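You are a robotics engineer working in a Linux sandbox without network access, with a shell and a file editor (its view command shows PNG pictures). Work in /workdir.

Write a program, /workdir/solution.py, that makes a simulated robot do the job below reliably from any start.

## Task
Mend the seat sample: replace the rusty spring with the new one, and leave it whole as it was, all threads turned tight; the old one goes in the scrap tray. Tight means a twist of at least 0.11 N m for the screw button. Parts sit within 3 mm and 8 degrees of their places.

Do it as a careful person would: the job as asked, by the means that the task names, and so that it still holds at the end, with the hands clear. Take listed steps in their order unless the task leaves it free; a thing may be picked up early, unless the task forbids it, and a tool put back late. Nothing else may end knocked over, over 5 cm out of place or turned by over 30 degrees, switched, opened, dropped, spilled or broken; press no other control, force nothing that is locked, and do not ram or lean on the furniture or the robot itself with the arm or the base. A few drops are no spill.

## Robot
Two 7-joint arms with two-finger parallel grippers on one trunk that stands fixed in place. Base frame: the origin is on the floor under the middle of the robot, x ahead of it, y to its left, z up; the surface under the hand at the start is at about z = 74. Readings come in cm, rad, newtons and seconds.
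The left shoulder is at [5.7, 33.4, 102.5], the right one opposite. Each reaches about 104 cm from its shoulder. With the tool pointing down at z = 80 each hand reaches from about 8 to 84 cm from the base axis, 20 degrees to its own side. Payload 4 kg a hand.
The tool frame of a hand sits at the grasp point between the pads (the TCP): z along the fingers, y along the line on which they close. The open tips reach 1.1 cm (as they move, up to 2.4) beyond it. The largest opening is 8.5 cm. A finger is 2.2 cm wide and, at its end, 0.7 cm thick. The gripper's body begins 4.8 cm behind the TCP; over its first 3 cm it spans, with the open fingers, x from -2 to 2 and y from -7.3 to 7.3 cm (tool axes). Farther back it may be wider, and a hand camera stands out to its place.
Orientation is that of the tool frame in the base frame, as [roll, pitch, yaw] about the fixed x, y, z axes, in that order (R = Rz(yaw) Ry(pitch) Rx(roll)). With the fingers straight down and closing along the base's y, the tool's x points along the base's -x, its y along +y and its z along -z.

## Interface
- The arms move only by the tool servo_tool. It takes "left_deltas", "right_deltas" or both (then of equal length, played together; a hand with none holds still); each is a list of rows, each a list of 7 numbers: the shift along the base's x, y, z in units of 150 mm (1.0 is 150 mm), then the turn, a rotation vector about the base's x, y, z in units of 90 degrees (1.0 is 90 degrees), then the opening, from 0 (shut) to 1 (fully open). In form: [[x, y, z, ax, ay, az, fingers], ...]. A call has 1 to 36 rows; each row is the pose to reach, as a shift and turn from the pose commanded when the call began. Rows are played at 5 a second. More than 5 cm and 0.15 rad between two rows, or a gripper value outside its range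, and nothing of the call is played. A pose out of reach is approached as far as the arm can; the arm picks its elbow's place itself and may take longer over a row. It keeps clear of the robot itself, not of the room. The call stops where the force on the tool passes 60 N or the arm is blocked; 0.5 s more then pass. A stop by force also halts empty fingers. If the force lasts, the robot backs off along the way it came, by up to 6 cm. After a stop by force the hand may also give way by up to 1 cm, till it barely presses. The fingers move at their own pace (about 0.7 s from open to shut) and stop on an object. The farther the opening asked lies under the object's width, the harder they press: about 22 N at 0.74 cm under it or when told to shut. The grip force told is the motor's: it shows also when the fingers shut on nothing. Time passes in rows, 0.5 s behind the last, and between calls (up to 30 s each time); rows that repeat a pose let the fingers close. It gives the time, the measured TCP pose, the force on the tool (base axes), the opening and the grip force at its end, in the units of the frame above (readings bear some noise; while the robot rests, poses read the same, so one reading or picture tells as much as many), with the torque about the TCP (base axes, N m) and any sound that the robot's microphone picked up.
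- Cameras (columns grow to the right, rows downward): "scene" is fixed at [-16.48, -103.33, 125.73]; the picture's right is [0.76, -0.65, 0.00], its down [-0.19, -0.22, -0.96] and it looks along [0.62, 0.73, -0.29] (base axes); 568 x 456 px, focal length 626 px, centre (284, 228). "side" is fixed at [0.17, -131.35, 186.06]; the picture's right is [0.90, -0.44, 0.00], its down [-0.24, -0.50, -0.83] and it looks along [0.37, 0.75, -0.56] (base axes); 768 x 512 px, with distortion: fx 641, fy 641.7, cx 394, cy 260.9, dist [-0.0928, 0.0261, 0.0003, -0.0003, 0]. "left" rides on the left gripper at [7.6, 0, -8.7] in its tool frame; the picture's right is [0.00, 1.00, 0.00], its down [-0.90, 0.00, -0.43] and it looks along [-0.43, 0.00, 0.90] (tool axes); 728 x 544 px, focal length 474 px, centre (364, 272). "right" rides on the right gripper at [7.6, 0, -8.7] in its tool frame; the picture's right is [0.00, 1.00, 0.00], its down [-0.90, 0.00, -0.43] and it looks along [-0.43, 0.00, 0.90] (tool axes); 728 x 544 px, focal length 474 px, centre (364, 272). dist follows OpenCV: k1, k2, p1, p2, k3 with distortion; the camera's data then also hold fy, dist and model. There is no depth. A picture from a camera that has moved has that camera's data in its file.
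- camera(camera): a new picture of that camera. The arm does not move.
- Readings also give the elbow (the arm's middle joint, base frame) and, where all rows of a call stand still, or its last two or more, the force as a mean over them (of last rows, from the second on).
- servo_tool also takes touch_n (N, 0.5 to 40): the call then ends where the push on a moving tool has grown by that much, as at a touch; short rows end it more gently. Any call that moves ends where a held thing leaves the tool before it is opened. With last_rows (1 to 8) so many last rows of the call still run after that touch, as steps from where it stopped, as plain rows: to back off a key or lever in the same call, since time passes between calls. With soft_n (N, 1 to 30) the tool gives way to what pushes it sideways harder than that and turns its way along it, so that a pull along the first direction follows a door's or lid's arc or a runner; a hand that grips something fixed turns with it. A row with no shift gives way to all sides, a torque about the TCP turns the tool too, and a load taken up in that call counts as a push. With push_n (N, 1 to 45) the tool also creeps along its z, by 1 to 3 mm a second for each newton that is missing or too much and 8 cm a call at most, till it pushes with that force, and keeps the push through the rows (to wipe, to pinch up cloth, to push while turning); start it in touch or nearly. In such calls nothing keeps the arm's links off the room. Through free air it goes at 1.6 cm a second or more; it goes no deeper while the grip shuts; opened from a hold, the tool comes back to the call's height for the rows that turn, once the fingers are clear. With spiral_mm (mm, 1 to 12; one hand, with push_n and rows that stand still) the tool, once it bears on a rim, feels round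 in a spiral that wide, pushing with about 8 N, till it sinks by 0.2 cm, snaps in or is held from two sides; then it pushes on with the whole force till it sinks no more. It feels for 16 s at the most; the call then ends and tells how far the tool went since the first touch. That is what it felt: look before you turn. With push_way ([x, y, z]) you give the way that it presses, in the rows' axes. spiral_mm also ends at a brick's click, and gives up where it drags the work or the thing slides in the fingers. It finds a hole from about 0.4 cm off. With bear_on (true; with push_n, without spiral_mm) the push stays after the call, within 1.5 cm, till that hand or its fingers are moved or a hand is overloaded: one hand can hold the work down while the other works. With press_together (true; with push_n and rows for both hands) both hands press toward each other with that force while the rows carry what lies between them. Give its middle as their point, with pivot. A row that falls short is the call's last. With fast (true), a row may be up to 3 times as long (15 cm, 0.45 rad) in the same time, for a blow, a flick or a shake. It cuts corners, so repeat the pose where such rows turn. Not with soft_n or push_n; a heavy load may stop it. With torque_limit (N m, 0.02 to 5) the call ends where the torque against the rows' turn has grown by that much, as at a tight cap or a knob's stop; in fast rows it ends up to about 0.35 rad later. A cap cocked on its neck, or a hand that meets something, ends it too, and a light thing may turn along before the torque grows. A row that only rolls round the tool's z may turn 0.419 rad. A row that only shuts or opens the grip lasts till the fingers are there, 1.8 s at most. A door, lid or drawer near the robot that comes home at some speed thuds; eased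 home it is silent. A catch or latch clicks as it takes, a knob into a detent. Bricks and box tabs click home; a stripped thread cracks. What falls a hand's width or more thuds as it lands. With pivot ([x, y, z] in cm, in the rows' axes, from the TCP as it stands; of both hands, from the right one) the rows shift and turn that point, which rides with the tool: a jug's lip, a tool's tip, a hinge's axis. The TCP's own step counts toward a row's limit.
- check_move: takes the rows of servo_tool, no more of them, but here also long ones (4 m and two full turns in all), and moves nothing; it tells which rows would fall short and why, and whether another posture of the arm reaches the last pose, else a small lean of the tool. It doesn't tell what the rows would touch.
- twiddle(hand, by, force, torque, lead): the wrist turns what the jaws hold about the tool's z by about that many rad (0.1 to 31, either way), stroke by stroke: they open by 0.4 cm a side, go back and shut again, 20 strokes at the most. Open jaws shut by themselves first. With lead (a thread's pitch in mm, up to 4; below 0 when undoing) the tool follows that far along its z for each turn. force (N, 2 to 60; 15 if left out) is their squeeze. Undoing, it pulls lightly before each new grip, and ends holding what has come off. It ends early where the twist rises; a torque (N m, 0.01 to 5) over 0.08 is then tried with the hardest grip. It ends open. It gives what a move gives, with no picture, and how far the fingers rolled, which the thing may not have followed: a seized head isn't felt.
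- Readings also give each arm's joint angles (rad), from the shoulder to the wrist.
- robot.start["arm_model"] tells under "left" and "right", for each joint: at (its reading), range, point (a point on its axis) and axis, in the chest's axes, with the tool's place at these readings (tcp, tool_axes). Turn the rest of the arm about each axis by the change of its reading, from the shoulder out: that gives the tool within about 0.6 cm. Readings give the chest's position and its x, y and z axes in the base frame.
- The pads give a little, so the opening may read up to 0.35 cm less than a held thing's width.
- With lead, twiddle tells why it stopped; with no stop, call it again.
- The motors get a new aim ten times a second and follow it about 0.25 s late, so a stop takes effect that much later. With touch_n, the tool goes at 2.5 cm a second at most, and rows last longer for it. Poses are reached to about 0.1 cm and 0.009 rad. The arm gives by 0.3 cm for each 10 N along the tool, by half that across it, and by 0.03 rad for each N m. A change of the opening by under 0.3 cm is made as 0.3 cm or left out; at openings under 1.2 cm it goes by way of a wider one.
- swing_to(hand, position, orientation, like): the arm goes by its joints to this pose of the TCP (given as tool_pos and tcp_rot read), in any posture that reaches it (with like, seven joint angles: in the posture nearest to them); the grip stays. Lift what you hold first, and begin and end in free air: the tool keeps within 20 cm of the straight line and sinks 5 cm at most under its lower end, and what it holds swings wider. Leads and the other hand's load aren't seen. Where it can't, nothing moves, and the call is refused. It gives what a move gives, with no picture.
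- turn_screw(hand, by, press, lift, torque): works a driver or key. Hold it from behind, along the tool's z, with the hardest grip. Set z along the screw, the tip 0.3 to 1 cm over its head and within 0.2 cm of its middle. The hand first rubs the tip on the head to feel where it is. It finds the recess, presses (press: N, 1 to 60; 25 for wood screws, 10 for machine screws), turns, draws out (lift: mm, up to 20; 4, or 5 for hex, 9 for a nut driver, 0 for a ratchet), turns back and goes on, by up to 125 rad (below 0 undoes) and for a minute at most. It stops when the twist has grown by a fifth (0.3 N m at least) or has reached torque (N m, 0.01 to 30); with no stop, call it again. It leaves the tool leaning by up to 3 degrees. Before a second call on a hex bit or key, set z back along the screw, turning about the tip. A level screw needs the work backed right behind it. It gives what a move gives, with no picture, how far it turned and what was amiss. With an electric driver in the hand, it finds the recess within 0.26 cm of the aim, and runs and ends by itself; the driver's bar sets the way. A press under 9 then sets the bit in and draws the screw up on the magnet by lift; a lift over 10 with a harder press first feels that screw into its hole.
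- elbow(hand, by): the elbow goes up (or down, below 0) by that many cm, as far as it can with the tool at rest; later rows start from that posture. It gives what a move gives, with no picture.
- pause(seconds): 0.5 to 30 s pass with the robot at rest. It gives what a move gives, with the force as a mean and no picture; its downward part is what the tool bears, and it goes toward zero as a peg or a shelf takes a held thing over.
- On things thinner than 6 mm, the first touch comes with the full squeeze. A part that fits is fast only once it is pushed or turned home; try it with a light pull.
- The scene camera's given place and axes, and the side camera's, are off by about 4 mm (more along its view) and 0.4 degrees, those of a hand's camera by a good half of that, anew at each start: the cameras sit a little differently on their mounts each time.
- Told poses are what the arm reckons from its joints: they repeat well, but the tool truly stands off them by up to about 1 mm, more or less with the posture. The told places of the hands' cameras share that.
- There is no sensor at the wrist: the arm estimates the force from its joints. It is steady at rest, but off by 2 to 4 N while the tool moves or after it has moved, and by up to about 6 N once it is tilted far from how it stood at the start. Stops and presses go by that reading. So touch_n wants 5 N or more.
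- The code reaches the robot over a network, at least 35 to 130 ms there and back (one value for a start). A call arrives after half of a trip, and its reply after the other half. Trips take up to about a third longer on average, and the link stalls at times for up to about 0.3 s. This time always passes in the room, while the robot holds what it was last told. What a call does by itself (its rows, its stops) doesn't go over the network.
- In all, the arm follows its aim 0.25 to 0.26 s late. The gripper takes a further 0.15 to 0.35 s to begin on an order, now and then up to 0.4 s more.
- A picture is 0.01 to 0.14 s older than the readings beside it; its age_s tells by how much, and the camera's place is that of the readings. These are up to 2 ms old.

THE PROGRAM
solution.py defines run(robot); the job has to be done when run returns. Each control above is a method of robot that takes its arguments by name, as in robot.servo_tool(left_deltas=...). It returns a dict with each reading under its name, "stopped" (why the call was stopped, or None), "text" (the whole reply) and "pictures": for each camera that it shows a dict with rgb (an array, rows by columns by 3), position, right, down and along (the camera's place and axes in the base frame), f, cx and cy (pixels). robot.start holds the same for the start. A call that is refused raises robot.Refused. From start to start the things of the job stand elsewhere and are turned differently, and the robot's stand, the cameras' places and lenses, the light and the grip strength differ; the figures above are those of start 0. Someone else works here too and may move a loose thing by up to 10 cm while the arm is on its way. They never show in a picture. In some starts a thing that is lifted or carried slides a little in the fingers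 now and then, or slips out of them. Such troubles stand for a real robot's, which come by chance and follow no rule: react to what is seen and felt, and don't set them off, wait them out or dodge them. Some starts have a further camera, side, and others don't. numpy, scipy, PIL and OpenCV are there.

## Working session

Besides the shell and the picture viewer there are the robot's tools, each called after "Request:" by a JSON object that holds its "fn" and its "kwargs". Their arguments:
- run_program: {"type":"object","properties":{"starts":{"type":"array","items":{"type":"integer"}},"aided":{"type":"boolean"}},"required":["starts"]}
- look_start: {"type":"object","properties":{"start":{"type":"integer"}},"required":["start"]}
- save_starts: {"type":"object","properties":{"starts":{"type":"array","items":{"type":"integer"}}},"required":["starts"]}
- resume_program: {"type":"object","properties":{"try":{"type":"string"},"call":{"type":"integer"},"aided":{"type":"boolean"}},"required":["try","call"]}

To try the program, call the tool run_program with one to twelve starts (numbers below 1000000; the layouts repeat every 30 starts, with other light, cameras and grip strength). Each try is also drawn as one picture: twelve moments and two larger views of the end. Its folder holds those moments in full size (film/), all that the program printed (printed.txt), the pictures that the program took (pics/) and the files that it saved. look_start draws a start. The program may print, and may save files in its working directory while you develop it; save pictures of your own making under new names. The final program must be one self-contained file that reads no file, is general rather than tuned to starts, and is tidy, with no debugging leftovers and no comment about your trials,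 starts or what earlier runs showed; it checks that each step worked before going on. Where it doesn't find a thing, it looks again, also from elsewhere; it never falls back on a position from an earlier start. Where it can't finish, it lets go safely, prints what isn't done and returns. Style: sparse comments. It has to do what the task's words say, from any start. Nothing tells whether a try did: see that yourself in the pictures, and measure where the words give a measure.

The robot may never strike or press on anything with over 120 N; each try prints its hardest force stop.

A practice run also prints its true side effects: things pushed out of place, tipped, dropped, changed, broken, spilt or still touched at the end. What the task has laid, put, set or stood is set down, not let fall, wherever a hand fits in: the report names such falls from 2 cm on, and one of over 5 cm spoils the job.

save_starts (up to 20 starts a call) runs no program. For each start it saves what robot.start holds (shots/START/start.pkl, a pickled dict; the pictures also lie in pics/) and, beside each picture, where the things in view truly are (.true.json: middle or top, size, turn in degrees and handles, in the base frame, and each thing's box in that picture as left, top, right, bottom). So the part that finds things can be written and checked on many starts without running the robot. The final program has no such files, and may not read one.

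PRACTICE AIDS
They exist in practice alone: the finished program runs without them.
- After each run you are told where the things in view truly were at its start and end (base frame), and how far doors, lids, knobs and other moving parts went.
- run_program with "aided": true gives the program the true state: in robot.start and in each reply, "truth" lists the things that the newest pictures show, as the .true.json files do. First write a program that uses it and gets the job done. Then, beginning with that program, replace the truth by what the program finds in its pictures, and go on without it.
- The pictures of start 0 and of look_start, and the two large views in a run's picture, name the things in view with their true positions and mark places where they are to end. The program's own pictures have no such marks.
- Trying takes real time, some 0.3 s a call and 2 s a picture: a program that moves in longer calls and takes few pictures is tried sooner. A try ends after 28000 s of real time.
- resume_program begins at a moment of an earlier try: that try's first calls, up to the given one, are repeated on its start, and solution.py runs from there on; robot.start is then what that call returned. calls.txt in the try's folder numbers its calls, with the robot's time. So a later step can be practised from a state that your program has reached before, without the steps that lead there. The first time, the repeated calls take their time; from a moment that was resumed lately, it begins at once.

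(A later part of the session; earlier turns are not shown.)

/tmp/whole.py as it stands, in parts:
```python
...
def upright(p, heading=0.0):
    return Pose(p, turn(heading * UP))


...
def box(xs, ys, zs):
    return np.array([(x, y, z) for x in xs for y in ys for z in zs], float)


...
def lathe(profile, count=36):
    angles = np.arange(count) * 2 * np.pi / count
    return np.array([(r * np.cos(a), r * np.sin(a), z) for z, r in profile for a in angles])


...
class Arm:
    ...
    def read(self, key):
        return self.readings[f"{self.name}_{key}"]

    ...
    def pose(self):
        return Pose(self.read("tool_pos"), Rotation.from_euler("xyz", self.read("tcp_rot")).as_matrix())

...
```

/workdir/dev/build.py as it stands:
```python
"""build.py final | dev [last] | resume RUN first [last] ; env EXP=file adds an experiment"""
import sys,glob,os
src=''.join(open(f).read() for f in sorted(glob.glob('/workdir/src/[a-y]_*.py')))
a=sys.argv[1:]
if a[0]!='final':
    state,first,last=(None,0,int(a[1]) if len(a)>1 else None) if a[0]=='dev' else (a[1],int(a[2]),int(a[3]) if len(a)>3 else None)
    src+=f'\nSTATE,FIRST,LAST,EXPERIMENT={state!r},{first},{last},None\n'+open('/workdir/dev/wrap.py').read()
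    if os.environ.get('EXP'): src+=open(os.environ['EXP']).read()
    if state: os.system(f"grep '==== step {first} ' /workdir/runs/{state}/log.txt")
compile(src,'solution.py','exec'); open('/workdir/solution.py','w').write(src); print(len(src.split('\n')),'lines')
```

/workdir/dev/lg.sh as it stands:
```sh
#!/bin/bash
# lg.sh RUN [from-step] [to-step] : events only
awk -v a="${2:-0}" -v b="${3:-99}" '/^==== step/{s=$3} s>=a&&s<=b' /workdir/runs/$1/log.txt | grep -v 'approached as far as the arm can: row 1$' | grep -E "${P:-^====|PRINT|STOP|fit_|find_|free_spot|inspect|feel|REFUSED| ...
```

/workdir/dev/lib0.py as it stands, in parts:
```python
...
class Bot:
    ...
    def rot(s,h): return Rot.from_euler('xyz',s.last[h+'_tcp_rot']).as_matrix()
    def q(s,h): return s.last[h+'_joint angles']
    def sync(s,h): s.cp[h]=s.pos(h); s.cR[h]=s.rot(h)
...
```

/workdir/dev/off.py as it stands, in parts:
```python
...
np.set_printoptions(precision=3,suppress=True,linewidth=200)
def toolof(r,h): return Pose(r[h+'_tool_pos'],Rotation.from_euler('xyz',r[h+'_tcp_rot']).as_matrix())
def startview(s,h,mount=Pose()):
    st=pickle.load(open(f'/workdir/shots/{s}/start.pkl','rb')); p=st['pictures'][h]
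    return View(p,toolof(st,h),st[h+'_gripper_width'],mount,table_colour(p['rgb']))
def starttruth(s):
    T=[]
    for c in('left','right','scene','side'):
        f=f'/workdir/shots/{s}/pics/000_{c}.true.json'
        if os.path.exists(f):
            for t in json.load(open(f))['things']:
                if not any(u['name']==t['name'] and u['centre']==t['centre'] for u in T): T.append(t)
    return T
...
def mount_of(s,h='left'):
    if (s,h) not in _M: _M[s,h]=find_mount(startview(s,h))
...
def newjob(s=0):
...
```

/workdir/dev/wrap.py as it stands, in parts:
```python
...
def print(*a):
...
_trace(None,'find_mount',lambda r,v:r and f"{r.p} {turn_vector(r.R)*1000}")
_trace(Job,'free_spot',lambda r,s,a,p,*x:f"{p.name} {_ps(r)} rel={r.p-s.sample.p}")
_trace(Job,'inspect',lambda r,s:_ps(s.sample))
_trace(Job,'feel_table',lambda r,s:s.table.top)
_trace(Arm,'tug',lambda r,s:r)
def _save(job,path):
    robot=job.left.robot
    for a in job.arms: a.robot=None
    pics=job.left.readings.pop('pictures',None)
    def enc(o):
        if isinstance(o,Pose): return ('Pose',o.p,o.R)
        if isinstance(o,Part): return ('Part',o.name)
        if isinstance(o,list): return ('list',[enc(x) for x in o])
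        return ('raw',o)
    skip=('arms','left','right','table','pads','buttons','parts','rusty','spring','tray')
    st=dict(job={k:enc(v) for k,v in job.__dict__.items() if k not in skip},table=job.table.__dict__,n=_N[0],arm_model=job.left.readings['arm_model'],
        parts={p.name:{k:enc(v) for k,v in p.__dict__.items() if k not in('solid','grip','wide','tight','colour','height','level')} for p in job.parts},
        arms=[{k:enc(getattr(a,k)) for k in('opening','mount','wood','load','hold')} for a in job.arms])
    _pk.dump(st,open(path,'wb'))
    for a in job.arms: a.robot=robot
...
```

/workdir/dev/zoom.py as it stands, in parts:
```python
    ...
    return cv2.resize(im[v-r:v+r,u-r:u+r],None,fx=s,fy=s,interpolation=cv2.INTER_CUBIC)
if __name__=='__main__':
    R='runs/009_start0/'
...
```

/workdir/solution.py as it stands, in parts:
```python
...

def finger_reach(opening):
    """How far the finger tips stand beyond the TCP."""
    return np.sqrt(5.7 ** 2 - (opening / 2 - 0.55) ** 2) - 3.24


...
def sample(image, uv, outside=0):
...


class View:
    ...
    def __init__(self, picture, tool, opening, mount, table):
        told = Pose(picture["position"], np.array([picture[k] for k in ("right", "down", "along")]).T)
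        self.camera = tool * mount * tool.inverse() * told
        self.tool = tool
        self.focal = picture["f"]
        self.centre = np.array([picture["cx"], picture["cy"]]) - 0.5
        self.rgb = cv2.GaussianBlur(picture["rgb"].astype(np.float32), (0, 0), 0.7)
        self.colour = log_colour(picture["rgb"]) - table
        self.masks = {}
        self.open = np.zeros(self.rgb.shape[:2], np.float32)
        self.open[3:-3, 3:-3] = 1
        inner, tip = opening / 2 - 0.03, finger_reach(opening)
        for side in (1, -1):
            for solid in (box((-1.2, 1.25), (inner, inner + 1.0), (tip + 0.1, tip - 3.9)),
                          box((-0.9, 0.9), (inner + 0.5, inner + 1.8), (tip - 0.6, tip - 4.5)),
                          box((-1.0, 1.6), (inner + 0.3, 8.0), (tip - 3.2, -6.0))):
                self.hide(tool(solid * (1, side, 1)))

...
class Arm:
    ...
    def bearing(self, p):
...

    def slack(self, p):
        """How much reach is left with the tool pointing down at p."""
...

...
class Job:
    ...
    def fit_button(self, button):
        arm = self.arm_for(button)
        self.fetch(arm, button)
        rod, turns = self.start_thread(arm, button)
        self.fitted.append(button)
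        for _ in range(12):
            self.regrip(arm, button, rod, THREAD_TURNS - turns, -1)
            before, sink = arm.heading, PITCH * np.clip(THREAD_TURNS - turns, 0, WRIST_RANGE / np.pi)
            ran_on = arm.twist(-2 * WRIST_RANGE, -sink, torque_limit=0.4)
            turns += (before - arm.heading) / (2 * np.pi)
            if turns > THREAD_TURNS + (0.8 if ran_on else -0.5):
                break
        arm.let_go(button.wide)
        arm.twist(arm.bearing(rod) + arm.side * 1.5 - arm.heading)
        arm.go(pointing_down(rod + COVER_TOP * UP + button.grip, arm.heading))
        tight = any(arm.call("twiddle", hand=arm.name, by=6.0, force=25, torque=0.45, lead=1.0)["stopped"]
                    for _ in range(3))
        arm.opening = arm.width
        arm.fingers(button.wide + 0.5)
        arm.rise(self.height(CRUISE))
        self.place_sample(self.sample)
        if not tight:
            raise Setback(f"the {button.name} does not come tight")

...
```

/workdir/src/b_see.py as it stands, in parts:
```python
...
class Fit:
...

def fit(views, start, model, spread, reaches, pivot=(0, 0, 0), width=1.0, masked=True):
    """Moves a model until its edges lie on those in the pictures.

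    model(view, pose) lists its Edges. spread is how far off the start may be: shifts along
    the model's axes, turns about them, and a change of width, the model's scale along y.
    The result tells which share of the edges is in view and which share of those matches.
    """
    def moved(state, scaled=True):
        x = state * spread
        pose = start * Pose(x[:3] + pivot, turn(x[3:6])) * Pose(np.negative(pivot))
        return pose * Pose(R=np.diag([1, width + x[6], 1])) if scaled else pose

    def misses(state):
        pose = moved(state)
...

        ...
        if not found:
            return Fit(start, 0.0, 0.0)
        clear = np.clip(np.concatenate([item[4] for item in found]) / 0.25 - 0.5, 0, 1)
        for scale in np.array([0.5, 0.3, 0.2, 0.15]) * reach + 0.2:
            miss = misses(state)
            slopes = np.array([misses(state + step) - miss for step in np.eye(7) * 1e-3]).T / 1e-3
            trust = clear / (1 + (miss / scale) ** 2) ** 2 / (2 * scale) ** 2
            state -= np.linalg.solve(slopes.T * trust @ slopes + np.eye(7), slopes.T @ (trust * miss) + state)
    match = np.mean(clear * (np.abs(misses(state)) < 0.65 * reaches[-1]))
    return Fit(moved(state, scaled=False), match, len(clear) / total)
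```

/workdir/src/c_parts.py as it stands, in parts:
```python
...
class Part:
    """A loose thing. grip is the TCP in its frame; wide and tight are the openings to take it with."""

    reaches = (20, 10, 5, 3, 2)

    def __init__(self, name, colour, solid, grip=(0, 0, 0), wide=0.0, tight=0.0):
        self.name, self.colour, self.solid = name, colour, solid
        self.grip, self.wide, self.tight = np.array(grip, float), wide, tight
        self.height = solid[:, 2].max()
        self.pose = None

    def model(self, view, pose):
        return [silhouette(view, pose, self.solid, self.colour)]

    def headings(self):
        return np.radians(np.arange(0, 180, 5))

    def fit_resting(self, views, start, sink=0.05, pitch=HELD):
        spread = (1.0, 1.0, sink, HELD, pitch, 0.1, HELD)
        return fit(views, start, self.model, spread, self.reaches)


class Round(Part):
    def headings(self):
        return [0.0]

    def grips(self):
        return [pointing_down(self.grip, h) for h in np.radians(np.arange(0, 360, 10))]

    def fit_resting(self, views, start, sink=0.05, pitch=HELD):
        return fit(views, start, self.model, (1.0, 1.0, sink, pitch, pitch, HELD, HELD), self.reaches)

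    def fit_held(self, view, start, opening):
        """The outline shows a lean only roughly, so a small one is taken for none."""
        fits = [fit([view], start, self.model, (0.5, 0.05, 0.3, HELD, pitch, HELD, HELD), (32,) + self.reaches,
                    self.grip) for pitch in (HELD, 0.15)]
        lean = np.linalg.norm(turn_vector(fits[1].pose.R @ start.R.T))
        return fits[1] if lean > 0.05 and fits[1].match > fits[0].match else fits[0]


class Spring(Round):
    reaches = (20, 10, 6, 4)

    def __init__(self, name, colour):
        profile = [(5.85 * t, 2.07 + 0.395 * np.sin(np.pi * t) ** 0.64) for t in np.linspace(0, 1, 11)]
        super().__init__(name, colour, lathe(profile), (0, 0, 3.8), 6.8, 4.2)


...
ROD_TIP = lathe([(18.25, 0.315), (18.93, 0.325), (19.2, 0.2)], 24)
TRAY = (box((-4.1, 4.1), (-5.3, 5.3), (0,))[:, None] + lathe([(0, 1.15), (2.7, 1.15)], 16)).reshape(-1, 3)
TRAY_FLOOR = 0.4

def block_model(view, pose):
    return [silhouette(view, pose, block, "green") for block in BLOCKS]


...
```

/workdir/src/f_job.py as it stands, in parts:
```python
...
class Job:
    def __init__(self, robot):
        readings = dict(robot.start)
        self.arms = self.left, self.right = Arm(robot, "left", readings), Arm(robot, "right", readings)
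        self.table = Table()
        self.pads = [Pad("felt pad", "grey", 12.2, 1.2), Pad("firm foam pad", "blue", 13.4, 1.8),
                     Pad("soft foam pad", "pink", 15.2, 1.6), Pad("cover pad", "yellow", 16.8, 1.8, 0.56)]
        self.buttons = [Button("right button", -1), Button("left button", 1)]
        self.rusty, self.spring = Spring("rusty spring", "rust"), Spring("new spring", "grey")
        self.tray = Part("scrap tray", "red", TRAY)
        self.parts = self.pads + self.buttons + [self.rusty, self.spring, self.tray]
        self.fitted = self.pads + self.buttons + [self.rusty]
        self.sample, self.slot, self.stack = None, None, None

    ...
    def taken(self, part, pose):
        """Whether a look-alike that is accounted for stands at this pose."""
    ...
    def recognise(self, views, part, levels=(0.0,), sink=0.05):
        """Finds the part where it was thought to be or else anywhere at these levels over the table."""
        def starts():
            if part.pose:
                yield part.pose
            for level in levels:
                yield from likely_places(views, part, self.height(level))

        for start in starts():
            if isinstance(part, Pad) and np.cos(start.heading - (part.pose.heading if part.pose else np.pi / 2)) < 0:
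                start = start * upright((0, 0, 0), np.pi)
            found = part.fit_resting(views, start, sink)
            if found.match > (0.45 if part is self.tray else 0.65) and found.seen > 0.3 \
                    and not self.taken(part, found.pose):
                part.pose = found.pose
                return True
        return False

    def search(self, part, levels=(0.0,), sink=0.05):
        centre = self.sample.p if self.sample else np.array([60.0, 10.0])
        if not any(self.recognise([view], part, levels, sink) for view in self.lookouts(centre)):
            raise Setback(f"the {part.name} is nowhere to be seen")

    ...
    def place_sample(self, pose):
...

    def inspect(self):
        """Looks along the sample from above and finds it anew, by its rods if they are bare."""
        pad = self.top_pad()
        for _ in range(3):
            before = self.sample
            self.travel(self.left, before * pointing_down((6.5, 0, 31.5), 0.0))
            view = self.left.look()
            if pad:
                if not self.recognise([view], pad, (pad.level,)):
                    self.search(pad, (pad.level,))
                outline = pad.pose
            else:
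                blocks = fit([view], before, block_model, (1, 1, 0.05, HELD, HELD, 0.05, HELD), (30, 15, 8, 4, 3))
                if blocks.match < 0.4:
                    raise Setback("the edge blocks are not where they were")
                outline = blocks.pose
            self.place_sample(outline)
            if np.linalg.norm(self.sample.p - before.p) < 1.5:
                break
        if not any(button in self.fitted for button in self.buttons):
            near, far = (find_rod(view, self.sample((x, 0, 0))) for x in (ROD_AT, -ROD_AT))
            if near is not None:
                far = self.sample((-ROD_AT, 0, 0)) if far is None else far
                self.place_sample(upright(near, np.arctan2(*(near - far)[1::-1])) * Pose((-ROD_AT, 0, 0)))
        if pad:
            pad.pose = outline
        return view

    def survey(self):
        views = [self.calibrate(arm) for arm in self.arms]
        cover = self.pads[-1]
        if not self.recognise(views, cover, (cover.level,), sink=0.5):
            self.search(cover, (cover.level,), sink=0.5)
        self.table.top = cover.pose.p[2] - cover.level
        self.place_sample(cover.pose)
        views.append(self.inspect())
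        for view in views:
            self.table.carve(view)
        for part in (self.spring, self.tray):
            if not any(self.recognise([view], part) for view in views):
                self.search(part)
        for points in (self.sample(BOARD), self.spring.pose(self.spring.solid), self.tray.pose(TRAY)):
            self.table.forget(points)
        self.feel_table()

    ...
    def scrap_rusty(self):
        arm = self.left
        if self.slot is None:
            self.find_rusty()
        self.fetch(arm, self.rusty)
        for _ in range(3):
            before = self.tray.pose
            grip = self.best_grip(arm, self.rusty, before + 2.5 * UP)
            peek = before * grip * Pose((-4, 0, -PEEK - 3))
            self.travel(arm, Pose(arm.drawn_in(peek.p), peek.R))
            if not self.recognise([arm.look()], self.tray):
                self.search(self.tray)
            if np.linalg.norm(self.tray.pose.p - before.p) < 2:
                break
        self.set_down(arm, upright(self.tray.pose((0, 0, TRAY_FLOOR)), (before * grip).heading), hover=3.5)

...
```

View /tmp/m.png

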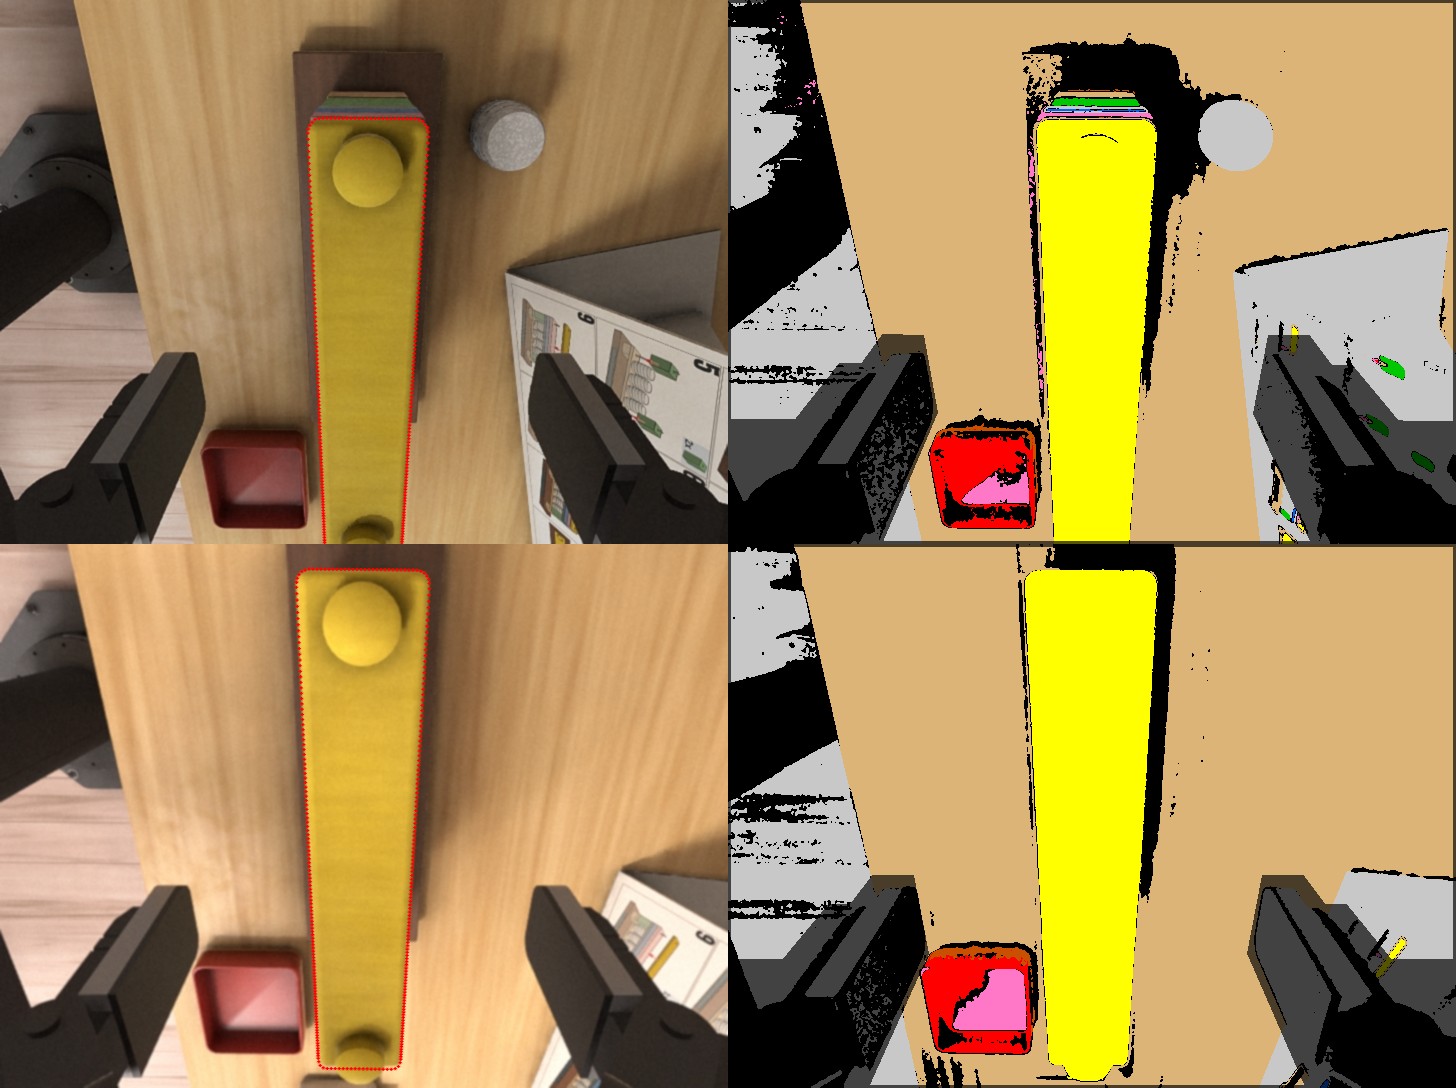

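```bash
cd /workdir; python3 - <<'E'
p='src/b_see.py'; s=open(p).read()
s=s.replace('''    match = np.mean(clear * (np.abs(misses(state)) < 0.65 * reaches[-1]))
    return Fit(moved(state, scaled=False), match, len(clear) / total)
''','''    good = clear * (np.abs(misses(state)) < 0.65 * reaches[-1])
    return Fit(moved(state, scaled=False), agreement(good, [item[0] for item in found], [item[3] for item in found]),
               len(views) * len(good) / total)
''')
s=s.replace('''def fit(views, start''','''def agreement(good, views, normals):
    """The share of matching edge points, weighed with that share for the direction that matches worst."""
    ways = np.concatenate([n @ view.camera.R[:2, :2].T for view, n in zip(views, normals)])
    ways /= np.linalg.norm(ways, axis=1, keepdims=True) + 1e-9
    worst = np.linalg.eigvals(np.linalg.solve(ways.T @ ways + np.eye(2), ways.T * good @ ways)).real.min()
    return np.sqrt(good.mean() * max(worst, 0))


def fit(views, start''')
s=s.replace("The result tells which share of the edges is in view and which share of those matches.","The result tells how much of the edges is in view and how well those match.")
open(p,'w').write(s)
p='src/f_job.py'; s=open(p).read()
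old=s[s.index("        for start in starts():"):s.index("    def search(")]
new='''        best = None
        for start in starts():
            if isinstance(part, Pad) and np.cos(start.heading - (part.pose.heading if part.pose else np.pi / 2)) < 0:
                start = start * upright((0, 0, 0), np.pi)
            found = part.fit_resting(views, start, sink)
            if found.match > (best.match if best else part.least_match) and found.seen > 0.4 \\
                    and not self.taken(part, found.pose):
                best = found
                if best.match > 0.8:
                    break
        if best:
            part.pose = best.pose
        return best is not None

'''
s=s.replace(old,new)
s=s.replace('''        self.tray = Part("scrap tray", "red", TRAY)
''','''        self.tray = Tray()
''')
open(p,'w').write(s)
p='src/c_parts.py'; s=open(p).read()
s=s.replace('''    reaches = (20, 10, 5, 3, 2)

''','''    reaches, least_match = (20, 10, 5, 3, 2), 0.6

''')
s=s.replace('''class Round(Part):''','''class Tray(Part):
    reaches, least_match, floor = (20, 10, 5, 3), 0.4, 0.4

    def __init__(self):
        corners = box((-4.1, 4.1), (-5.3, 5.3), (0,))[:, None] + lathe([(0, 1.15), (2.7, 1.15)], 16)
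        super().__init__("scrap tray", "red", corners.reshape(-1, 3))


class Round(Part):''')
i=s.index("TRAY = ("); j=s.index("\n\ndef block_model")
s=s[:i]+s[j:]
s=s.replace('''    reaches = (20, 10, 6, 4)
''','''    reaches, least_match = (20, 10, 6, 4), 0.68
''')
open(p,'w').write(s)
p='src/f_job.py'; s=open(p).read()
s=s.replace("self.tray.pose(TRAY)","self.tray.pose(self.tray.solid)").replace("TRAY_FLOOR","self.tray.floor")
open(p,'w').write(s)
E
grep -n TRAY src/*; cat > /tmp/a.py <<'E'
exec(open('/workdir/dev/off.py').read())
for s in range(30):
    job=newjob(s); views=[startview(s,h,mount_of(s,h)) for h in('left','right')]
    T=starttruth(s); c=[t for t in T if t['name']=='cover pad'][0]['centre']; n=[t['centre'] for t in T if t['name']=='spring' and t['centre'][2]<78]
    cover=job.pads[-1]; ok=job.recognise(views,cover,(cover.level,),sink=.5)
    out=[s]
    if ok: f=cover.fit_resting(views,cover.pose,.5); out+=[(cover.pose.p-c+(0,0,.9)).round(1),round(f.match,2),round(f.seen,2)]
    else: out+=['no cover']
    job.place_sample(upright(c,np.pi/2))
    for p in(job.spring,job.tray):
        for v in views:
            p.pose=None
            if job.recognise([v],p): f=p.fit_resting([v],p.pose); out+=[p.name[:3],(p.pose.p-(n[0] if p is job.spring else np.array(c)+(-12,-27,0)))[:2].round(1),round(f.match,2)]
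    print(*out)
E
python3 /tmp/a.py
```

```text
0 [ 0.1  0.1 -0.3] 0.93 1.1 new [-0.1  0.1] 0.97 scr [0.  0.1] 0.94
1 [ 0.   0.  -0.3] 0.65 0.88 new [-0.1 -0. ] 0.98 scr [0.  0.2] 0.91
2 [ 0.1  0.1 -0.1] 0.84 1.15 new [ 0.1 -0.1] 0.97 scr [-0.1  0.1] 0.87
3 [-0.2  0.  -0.1] 0.83 0.86 new [-0.1  0.1] 0.98 new [0. 0.] 0.96 scr [0.1 0.1] 0.89
4 [-0.1 -0.  -0. ] 0.88 0.51 new [ 0.  -0.1] 0.97 scr [0.2 0.1] 0.88
5 [-0.1  0.2 -0.1] 0.79 0.87 new [-0.1  0. ] 0.97 scr [0. 0.] 0.75 scr [0.2 0.2] 0.88
6 [0.  0.1 0. ] 0.91 0.56 scr [ 0.6 -0. ] 0.57 scr [ 0.1 -0. ] 0.71
7 [-0.  -0.1 -0. ] 0.97 0.88 new [ 0.  -0.1] 0.95 scr [-0.1 -0. ] 0.78
8 [-0.1 -0.   0.1] 0.82 0.98 new [-0.  0.] 0.95 scr [0.4 0.1] 0.83
9 [-0.   0.  -0.1] 0.92 0.81 new [-0.   0.1] 0.98 new [ 0. -0.] 0.98 scr [0.1 0. ] 0.86
10 [-0.4 -0.1  0.1] 0.78 0.75 new [-0.2 -0.1] 0.97 scr [0.2 0. ] 0.9
11 [ 0.1  0.1 -0.2] 0.68 0.56 new [-0.1 -0.1] 0.98 scr [0.2 0.1] 0.87
12 [-0.1  0.1 -0.1] 0.93 1.01 new [-0.   0.1] 0.98 scr [0.2 0. ] 0.74
13 [ 0.  -0.  -0.1] 0.71 0.84 new [0.1 0.1] 0.94 scr [-0.2  0.2] 0.93
14 [ 0.1  0.  -0.2] 0.96 1.09 new [0. 0.] 0.97 new [ 0.1 -0.1] 0.95 scr [0.2 0.1] 0.83
15 [ 0.1  0.  -0.2] 0.7 0.59 new [-0.  0.] 0.97 scr [0.1 0. ] 0.71
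16 [ 0.1  0.1 -0.2] 0.94 1.15 scr [ 0.1 -0. ] 0.74 scr [0.2 0.1] 0.81
17 [ 0.1  0.1 -0.3] 0.96 1.18 new [-0.  0.] 0.95 new [0. 0.] 0.96 scr [0.  0.1] 0.77
18 [-0.1  0.1 -0. ] 0.76 1.06 new [0.1 0. ] 0.97 new [-0.2  0. ] 0.97 scr [ 0.3 -0.2] 0.68 scr [-0.1  0.2] 0.72
19 [ 0.2  0.1 -0.2] 0.82 1.16 new [0.2 0. ] 0.97 new [0. 0.] 0.94 scr [ 0.4 -0.1] 0.89 scr [0.2 0.2] 0.79
20 [ 0.5  0.3 -0.8] 0.86 1.36 new [-0.1  0.1] 0.97 new [0.  0.2] 0.92 scr [0.2 0.1] 0.7 scr [0.1 0.3] 0.88
21 [-0.1  0.  -0. ] 0.89 1.16 new [ 0. -0.] 0.97 scr [-0.1  0.1] 0.91
22 [-0.1 -0.  -0. ] 0.9 1.04 new [-0.  0.] 0.97 new [-0.  -0.1] 0.94 scr [ 0.  -0.3] 0.77 scr [0. 0.] 0.79
23 [ 0.1  0.1 -0.3] 0.9 0.59 new [-0.1  0.1] 0.97 scr [0.3 0.1] 0.93
24 [-0.  -0.  -0.1] 0.87 0.87 new [ 0.1 -0. ] 0.98 new [ 0. -0.] 0.96 scr [0.2 0.1] 0.87
25 [ 0.   0.  -0.2] 0.91 1.06 new [ 0. -0.] 0.94 new [ 0.1 -0.1] 0.95 scr [0.3 0.1] 0.7
26 [-0.1  0.1  0.1] 0.85 1.05 new [0.1 0.1] 0.95 new [-0.  0.] 0.97 scr [0.2 0.3] 0.71
27 [-0.  -0.2 -0.1] 0.79 1.24 new [-0.  -0.3] 0.97 scr [-0.2  0. ] 0.88
28 [-0.  0.  0.] 0.83 0.96 new [ 0.1 -0. ] 0.97 scr [-0. -0.] 0.63 scr [0.4 0.1] 0.81
29 [ 0.1  0.  -0.3] 0.91 0.93 new [-0. -0.] 0.97 new [0.1 0. ] 0.96 scr [0.1 0.1] 0.84
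```

```bash
cd /workdir; python3 - <<'E'
p='src/f_job.py'; s=open(p).read()
s=s.replace("def inspect(self):","def inspect(self, sink=0.05):")
s=s.replace('''                if not self.recognise([view], pad, (pad.level,)):
                    self.search(pad, (pad.level,))''','''                if not self.recognise([view], pad, (pad.level,), sink):
                    self.search(pad, (pad.level,), sink)''')
s=s.replace('''        views.append(self.inspect())
''','''        views.append(self.inspect(sink=0.5))
        self.table.top = cover.pose.p[2] - cover.level
        self.place_sample(cover.pose)
''')
open(p,'w').write(s)
E
python3 dev/build.py dev
```

```text
1332 lines
```

Request:
{"fn": "run_program", "kwargs": {"starts": [0,6,20,10], "aided": true}}

```text
start 0: the program ran to its end; ended at 15 s after 11 calls; force stops 0; side effects: none; picture: runs/014_start0/film.png
truly, at the start (base frame, cm): frame block middle [60.5, 21.3, 77.9], turned -90.0 degrees; frame block middle [60.5, -4.3, 77.9], turned -90.0 degrees; seat slat middle [60.5, 8.5, 80.1], turned -90.0 degrees; spring middle [60.5, 16.6, 83.2], turned -90.0 degrees; spring middle [58.0, 32.7, 77.0], turned 35.0 degrees; spring middle [60.5, 5.8, 83.2], turned -90.0 degrees; spring middle [60.5, 0.4, 83.2], turned -90.0 degrees; edge foam block middle [60.5, 21.3, 83.2], turned -90.0 degrees; edge foam block middle [60.5, -4.3, 83.2], turned -90.0 degrees; felt pad middle [60.5, 8.5, 86.8], turned -90.0 degrees; firm foam pad middle [60.5, 8.5, 88.3], turned -90.0 degrees; soft foam pad middle [60.5, 8.5, 90.0], turned -90.0 degrees; cover pad middle [60.5, 8.5, 91.7], turned -90.0 degrees; screw button middle [60.5, 21.3, 93.4], turned -90.0 degrees; screw button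 middle [60.5, -4.3, 93.4], turned -90.0 degrees; rusty spring middle [60.5, 11.2, 83.2], turned -90.0 degrees
truly, at the end (base frame, cm): frame block middle [60.5, 21.3, 77.9], turned -90.0 degrees; frame block middle [60.5, -4.3, 77.9], turned -90.0 degrees; seat slat middle [60.5, 8.5, 80.1], turned -90.0 degrees; spring middle [60.5, 16.6, 83.2], turned -90.0 degrees; spring middle [58.0, 32.7, 77.0], turned 35.0 degrees; spring middle [60.5, 5.8, 83.2], turned -90.0 degrees; spring middle [60.5, 0.4, 83.2], turned -90.0 degrees; edge foam block middle [60.5, 21.3, 83.2], turned -90.0 degrees; edge foam block middle [60.5, -4.3, 83.2], turned -90.0 degrees; felt pad middle [60.5, 8.5, 86.8], turned -90.0 degrees; firm foam pad middle [60.5, 8.5, 88.3], turned -90.0 degrees; soft foam pad middle [60.5, 8.5, 90.0], turned -90.0 degrees; cover pad middle [60.5, 8.5, 91.7], turned -90.0 degrees; screw button middle [60.5, 21.3, 93.4], turned -90.0 degrees; screw button middle [60.5, -4.3, 93.4], turned -90.0 degrees; rusty spring middle [60.5, 11.2, 83.2], turned -90.0 degrees
 work
    while steps and self.persist(*steps[0]):
                    ~~~~~~~~~~~~^^^^^^^^^^^
  File "solution.py", line 1322, in _p
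    return _persist(self,title,step,arguments)
  File "solution.py", line 781, in persist
    step(*arguments)
    ~~~~^^^^^^^^^^^^
  File "solution.py", line 921, in survey
    views.append(self.inspect(sink=0.5))
                 ~~~~~~~~~~~~^^^^^^^^^^
  File "solution.py", line 1278, in g
    r=f(*a,**k); _log('    ',name,show(r,*a,**k)); return r
                                  ~~~~^^^^^^^^^^
TypeError: <lambda>() got an unexpected keyword argument 'sink'

start 6: the program ran to its end; ended at 17 s after 10 calls; force stops 0; side effects: none; picture: runs/014_start6/film.png
truly, at the start (base frame, cm): frame block middle [65.5, 31.3, 77.9], turned -90.0 degrees; frame block middle [65.5, 5.7, 77.9], turned -90.0 degrees; seat slat middle [65.5, 18.5, 80.1], turned -90.0 degrees; spring middle [65.5, 26.6, 83.2], turned -90.0 degrees; spring middle [76.0, 30.4, 77.0], turned 16.0 degrees; spring middle [65.5, 15.8, 83.2], turned -90.0 degrees; spring middle [65.5, 10.4, 83.2], turned -90.0 degrees; edge foam block middle [65.5, 31.3, 83.2], turned -90.0 degrees; edge foam block middle [65.5, 5.7, 83.2], turned -90.0 degrees; felt pad middle [65.5, 18.5, 86.8], turned -90.0 degrees; firm foam pad middle [65.5, 18.5, 88.3], turned -90.0 degrees; soft foam pad middle [65.5, 18.5, 90.0], turned -90.0 degrees; cover pad middle [65.5, 18.5, 91.7], turned -90.0 degrees; screw button middle [65.5, 31.3, 93.4], turned -90.0 degrees; screw button middle [65.5, 5.7, 93.4], turned -90.0 degrees; rusty spring middle [65.5, 21.2, 83.2], turned -90.0 degrees
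truly, at the end (base frame, cm): frame block middle [65.5, 31.3, 77.9], turned -90.0 degrees; frame block middle [65.5, 5.7, 77.9], turned -90.0 degrees; seat slat middle [65.5, 18.5, 80.1], turned -90.0 degrees; spring middle [65.5, 26.6, 83.2], turned -90.0 degrees; spring middle [76.0, 30.4, 77.0], turned 16.0 degrees; spring middle [65.5, 15.8, 83.2], turned -90.0 degrees; spring middle [65.5, 10.4, 83.2], turned -90.0 degrees; edge foam block middle [65.5, 31.3, 83.2], turned -90.0 degrees; edge foam block middle [65.5, 5.7, 83.2], turned -90.0 degrees; felt pad middle [65.5, 18.5, 86.8], turned -90.0 degrees; firm foam pad middle [65.5, 18.5, 88.3], turned -90.0 degrees; soft foam pad middle [65.5, 18.5, 90.0], turned -90.0 degrees; cover pad middle [65.5, 18.5, 91.7], turned -90.0 degrees; screw button middle [65.5, 31.3, 93.4], turned -90.0 degrees; screw button middle [65.5, 5.7, 93.4], turned -90.0 degrees; rusty spring middle [65.5, 21.2, 83.2], turned -90.0 degrees
 work
    while steps and self.persist(*steps[0]):
                    ~~~~~~~~~~~~^^^^^^^^^^^
  File "solution.py", line 1322, in _p
    return _persist(self,title,step,arguments)
  File "solution.py", line 781, in persist
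    step(*arguments)
    ~~~~^^^^^^^^^^^^
  File "solution.py", line 921, in survey
    views.append(self.inspect(sink=0.5))
                 ~~~~~~~~~~~~^^^^^^^^^^
  File "solution.py", line 1278, in g
    r=f(*a,**k); _log('    ',name,show(r,*a,**k)); return r
                                  ~~~~^^^^^^^^^^
TypeError: <lambda>() got an unexpected keyword argument 'sink'

start 20: the program ran to its end; ended at 13 s after 8 calls; force stops 0; side effects: none; picture: runs/014_start20/film.png
truly, at the start (base frame, cm): frame block middle [60.5, 21.3, 77.9], turned -90.0 degrees; frame block middle [60.5, -4.3, 77.9], turned -90.0 degrees; seat slat middle [60.5, 8.5, 80.1], turned -90.0 degrees; spring middle [60.5, 16.6, 83.2], turned -90.0 degrees; spring middle [47.7, 19.4, 77.0], turned -122.0 degrees; spring middle [60.5, 5.8, 83.2], turned -90.0 degrees; spring middle [60.5, 0.4, 83.2], turned -90.0 degrees; edge foam block middle [60.5, 21.3, 83.2], turned -90.0 degrees; edge foam block middle [60.5, -4.3, 83.2], turned -90.0 degrees; felt pad middle [60.5, 8.5, 86.8], turned -90.0 degrees; firm foam pad middle [60.5, 8.5, 88.3], turned -90.0 degrees; soft foam pad middle [60.5, 8.5, 90.0], turned -90.0 degrees; cover pad middle [60.5, 8.5, 91.7], turned -90.0 degrees; screw button middle [60.5, 21.3, 93.4], turned -90.0 degrees; screw button middle [60.5, -4.3, 93.4], turned -90.0 degrees; rusty spring middle [60.5, 11.2, 83.2], turned -90.0 degrees
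truly, at the end (base frame, cm): frame block middle [60.5, 21.3, 77.9], turned -90.0 degrees; frame block middle [60.5, -4.3, 77.9], turned -90.0 degrees; seat slat middle [60.5, 8.5, 80.1], turned -90.0 degrees; spring middle [60.5, 16.6, 83.2], turned -90.0 degrees; spring middle [47.7, 19.4, 77.0], turned -122.0 degrees; spring middle [60.5, 5.8, 83.2], turned -90.0 degrees; spring middle [60.5, 0.4, 83.2], turned -90.0 degrees; edge foam block middle [60.5, 21.3, 83.2], turned -90.0 degrees; edge foam block middle [60.5, -4.3, 83.2], turned -90.0 degrees; felt pad middle [60.5, 8.5, 86.8], turned -90.0 degrees; firm foam pad middle [60.5, 8.5, 88.3], turned -90.0 degrees; soft foam pad middle [60.5, 8.5, 90.0], turned -90.0 degrees; cover pad middle [60.5, 8.5, 91.7], turned -90.0 degrees; screw button middle [60.5, 21.3, 93.4], turned -90.0 degrees; screw button middle [60.5, -4.3, 93.4], turned -90.0 degrees; rusty spring middle [60.5, 11.2, 83.2], turned -90.0 degrees
 work
    while steps and self.persist(*steps[0]):
                    ~~~~~~~~~~~~^^^^^^^^^^^
  File "solution.py", line 1322, in _p
    return _persist(self,title,step,arguments)
  File "solution.py", line 781, in persist
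    step(*arguments)
    ~~~~^^^^^^^^^^^^
  File "solution.py", line 921, in survey
    views.append(self.inspect(sink=0.5))
                 ~~~~~~~~~~~~^^^^^^^^^^
  File "solution.py", line 1278, in g
    r=f(*a,**k); _log('    ',name,show(r,*a,**k)); return r
                                  ~~~~^^^^^^^^^^
TypeError: <lambda>() got an unexpected keyword argument 'sink'

start 10: the program ran to its end; ended at 14 s after 10 calls; force stops 0; side effects: none; picture: runs/014_start10/film.png
truly, at the start (base frame, cm): frame block middle [65.5, 21.3, 77.9], turned -90.0 degrees; frame block middle [65.5, -4.3, 77.9], turned -90.0 degrees; seat slat middle [65.5, 8.5, 80.1], turned -90.0 degrees; spring middle [65.5, 16.6, 83.2], turned -90.0 degrees; spring middle [57.1, 37.0, 77.0], turned 124.0 degrees; spring middle [65.5, 5.8, 83.2], turned -90.0 degrees; spring middle [65.5, 0.4, 83.2], turned -90.0 degrees; edge foam block middle [65.5, 21.3, 83.2], turned -90.0 degrees; edge foam block middle [65.5, -4.3, 83.2], turned -90.0 degrees; felt pad middle [65.5, 8.5, 86.8], turned -90.0 degrees; firm foam pad middle [65.5, 8.5, 88.3], turned -90.0 degrees; soft foam pad middle [65.5, 8.5, 90.0], turned -90.0 degrees; cover pad middle [65.5, 8.5, 91.7], turned -90.0 degrees; screw button middle [65.5, 21.3, 93.4], turned -90.0 degrees; screw button middle [65.5, -4.3, 93.4], turned -90.0 degrees; rusty spring middle [65.5, 11.2, 83.2], turned -90.0 degrees
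truly, at the end (base frame, cm): frame block middle [65.5, 21.3, 77.9], turned -90.0 degrees; frame block middle [65.5, -4.3, 77.9], turned -90.0 degrees; seat slat middle [65.5, 8.5, 80.1], turned -90.0 degrees; spring middle [65.5, 16.6, 83.2], turned -90.0 degrees; spring middle [57.1, 37.0, 77.0], turned 124.0 degrees; spring middle [65.5, 5.8, 83.2], turned -90.0 degrees; spring middle [65.5, 0.4, 83.2], turned -90.0 degrees; edge foam block middle [65.5, 21.3, 83.2], turned -90.0 degrees; edge foam block middle [65.5, -4.3, 83.2], turned -90.0 degrees; felt pad middle [65.5, 8.5, 86.8], turned -90.0 degrees; firm foam pad middle [65.5, 8.5, 88.3], turned -90.0 degrees; soft foam pad middle [65.5, 8.5, 90.0], turned -90.0 degrees; cover pad middle [65.5, 8.5, 91.7], turned -90.0 degrees; screw button middle [65.5, 21.3, 93.4], turned -90.0 degrees; screw button middle [65.5, -4.3, 93.4], turned -90.0 degrees; rusty spring middle [65.5, 11.2, 83.2], turned -90.0 degrees
 work
    while steps and self.persist(*steps[0]):
                    ~~~~~~~~~~~~^^^^^^^^^^^
  File "solution.py", line 1322, in _p
    return _persist(self,title,step,arguments)
  File "solution.py", line 781, in persist
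    step(*arguments)
    ~~~~^^^^^^^^^^^^
  File "solution.py", line 921, in survey
    views.append(self.inspect(sink=0.5))
                 ~~~~~~~~~~~~^^^^^^^^^^
  File "solution.py", line 1278, in g
    r=f(*a,**k); _log('    ',name,show(r,*a,**k)); return r
                                  ~~~~^^^^^^^^^^
TypeError: <lambda>() got an unexpected keyword argument 'sink'
```

```bash
cd /workdir; sed -i "s/_trace(Job,'inspect',lambda r,s:/_trace(Job,'inspect',lambda r,s,*a,**k:/; s/_trace(Job,'free_spot',lambda r,s,a,p,\*x:/_trace(Job,'free_spot',lambda r,s,a,p,*x,**k:/; s/_trace(Job,'feel_table',lambda r,s:/_trace(Job,'feel_table',lambda r,s,*a,**k:/; s/_trace(Arm,'tug',lambda r,s:/_trace(Arm,'tug',lambda r,s,*a,**k:/" dev/wrap.py
cat > dev/mock.py <<'E'
"""dry run of solution.py against a crude mock: catches python errors and refused rows only"""
import pickle,sys,os,numpy as np,shutil
from scipy.spatial.transform import Rotation as Ro
S=int(sys.argv[1]) if len(sys.argv)>1 else 0; chaos=float(sys.argv[2]) if len(sys.argv)>2 else 0
rng=np.random.default_rng(int(sys.argv[3]) if len(sys.argv)>3 else 0)
shutil.rmtree('/tmp/mock',ignore_errors=True); os.makedirs('/tmp/mock'); os.chdir('/tmp/mock')
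G={'__name__':'sol'}; import types; m=types.ModuleType('sol'); sys.modules['sol']=m; G=m.__dict__
exec(compile(open('/workdir/solution.py').read(),'/workdir/solution.py','exec'),G)
class Rb:
    class Refused(Exception): pass
    def __init__(s):
        s.start=pickle.load(open(f'/workdir/shots/{S}/start.pkl','rb')); s.r={k:v for k,v in s.start.items() if k not in('pictures','arm_model')}; s.moved=0; s.turns=0; s.n=0
    def R(s,h): return Ro.from_euler('xyz',s.r[h+'_tcp_rot']).as_matrix()
    def reply(s,stop=None): s.n+=1; return dict(s.r,stopped=stop,text='')
    def servo_tool(s,left_deltas=None,right_deltas=None,**o):
        h='left' if left_deltas else 'right'; D=np.array(left_deltas or right_deltas); assert len(D)<=36,len(D)
        d=np.diff(np.r_[np.zeros((1,7)),D],axis=0); assert np.linalg.norm(d[:,:3],axis=1).max()*15<=5 and 0<=D[:,6].min() and D[:,6].max()<=1
        a=np.linalg.norm(d[:,3:6],axis=1).max()*np.pi/2; assert a<=.15 or (a<=.419 and abs(d[:,3:5]).max()<1e-3),a
        job=JOB[0]; arm=getattr(job,h); p=np.array(s.r[h+'_tool_pos']); sh=D[-1,:3]*15; stop=None; roll=D[-1,5]*np.pi/2
        part=arm.load
        if part and 'button' in part.name and abs(p[2]-95.6)<.8 and abs(abs(p[1]-job.sample.p[1])-12.8)<1:
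            if abs(roll)>.1: part.mock=getattr(part,'mock',0)+roll/6.283
            if getattr(part,'mock',0)<-.1 and 'torque_limit' in o: stop='torque'; part.mock=-.1
            if getattr(part,'mock',0)<6 and abs(sh[2])>.2 and abs(sh[2])<.35 and len(D)==1: sh=sh*0
        if o.get('touch_n') and not part and p[2]+sh[2]<74+G['finger_reach'](D[-1,6]*8.5): sh[2]=74+G['finger_reach'](0)-p[2]; stop='touch'
        if o.get('touch_n') and rng.random()<chaos: sh*=.5; stop='touch'
        b0=arm.bearing(p); s.r[h+'_tool_pos']=list(p+sh); s.r[h+'_tcp_rot']=list(Ro.from_matrix(Ro.from_rotvec(D[-1,3:6]*np.pi/2).as_matrix()@s.R(h)).as_euler('xyz'))
        q=list(s.r[h+'_joint angles']); q[6]+=-arm.side*(roll-(arm.bearing(p+sh)-b0)); s.r[h+'_joint angles']=q
        s.r[h+'_gripper_width']=D[-1,6]*8.5+(.6 if part and rng.random()>chaos/10 else 0); s.r['time']+=.2*len(D)+.6; s.moved=1
        if arm.slack(p+sh)<-.3: print('mock: beyond reach',h,(p+sh).round(1))
        return s.reply(stop)
    def elbow(s,hand,by): return s.reply()
    def pause(s,**k): return s.reply()
    def twiddle(s,hand,**k): s.r[hand+'_gripper_width']=4.6; return dict(s.reply('twist'),text='stopped: the twist at the wrist rose to the torque asked for')
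    def camera(s,camera):
        p=dict(s.start['pictures'][camera]); R0=Ro.from_euler('xyz',s.start[camera+'_tcp_rot']).as_matrix(); R=s.R(camera)@R0.T
        p['position']=R@(np.array(p['position'])-s.start[camera+'_tool_pos'])+s.r[camera+'_tool_pos']
        for k in('right','down','along'): p[k]=R@np.array(p[k])
        return dict(s.reply(),pictures={camera:p})
rb=Rb(); JOB=[None]; init=G['Job'].__init__
def ini(self,robot): init(self,robot); JOB[0]=self
G['Job'].__init__=ini
fit=G['fit']; at_start=lambda v:any(np.allclose(v.tool.p,rb.start[h+'_tool_pos'],atol=.05) for h in('left','right'))
def ff(views,start,*a,**k):
    r=fit(views,start,*a,**k)
    if all(map(at_start,views)): return r
    return G['Fit'](start,.95 if rng.random()>chaos else .2,1.0)
G['fit']=ff
carve=G['Table'].carve; G['Table'].carve=lambda s,v: carve(s,v) if at_start(v) else None
def fr(self): self.slot=2.7; self.place_sample(self.sample)
G['Job'].find_rusty=fr
G['run'](rb); print('mock done',rb.n,round(rb.r['time']))
E
python3 dev/build.py dev; time python3 dev/mock.py 0
```

```text
1332 lines
mock done 884 779
real	0m5.363s
user	0m5.351s
sys	0m0.208s
```

```bash
cd /workdir; grep -c . /tmp/mock/log.txt; grep -E '====|PRINT|END' /tmp/mock/log.txt; for s in 6 10 20; do python3 dev/mock.py $s | sort | uniq -c; done
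```

```text
1024
==== step 0 look the job over at call 0
==== step 1 take off the right button at call 19
==== step 2 take off the left button at call 171
==== step 3 take off the cover pad at call 319
==== step 4 take off the soft foam pad at call 343
==== step 5 take off the firm foam pad at call 366
==== step 6 take off the felt pad at call 389
==== step 7 scrap the rusty spring at call 412
==== step 8 fit the new spring at call 443
==== step 9 put back the felt pad at call 470
==== step 10 put back the firm foam pad at call 499
==== step 11 put back the soft foam pad at call 527
==== step 12 put back the cover pad at call 555
==== step 13 screw on the left button at call 583
==== step 14 screw on the right button at call 733
END 884 778.7999999999997 5.000060558319092
      1 mock done 891 781
      1 mock done 779 781
      1 mock done 641 790
```

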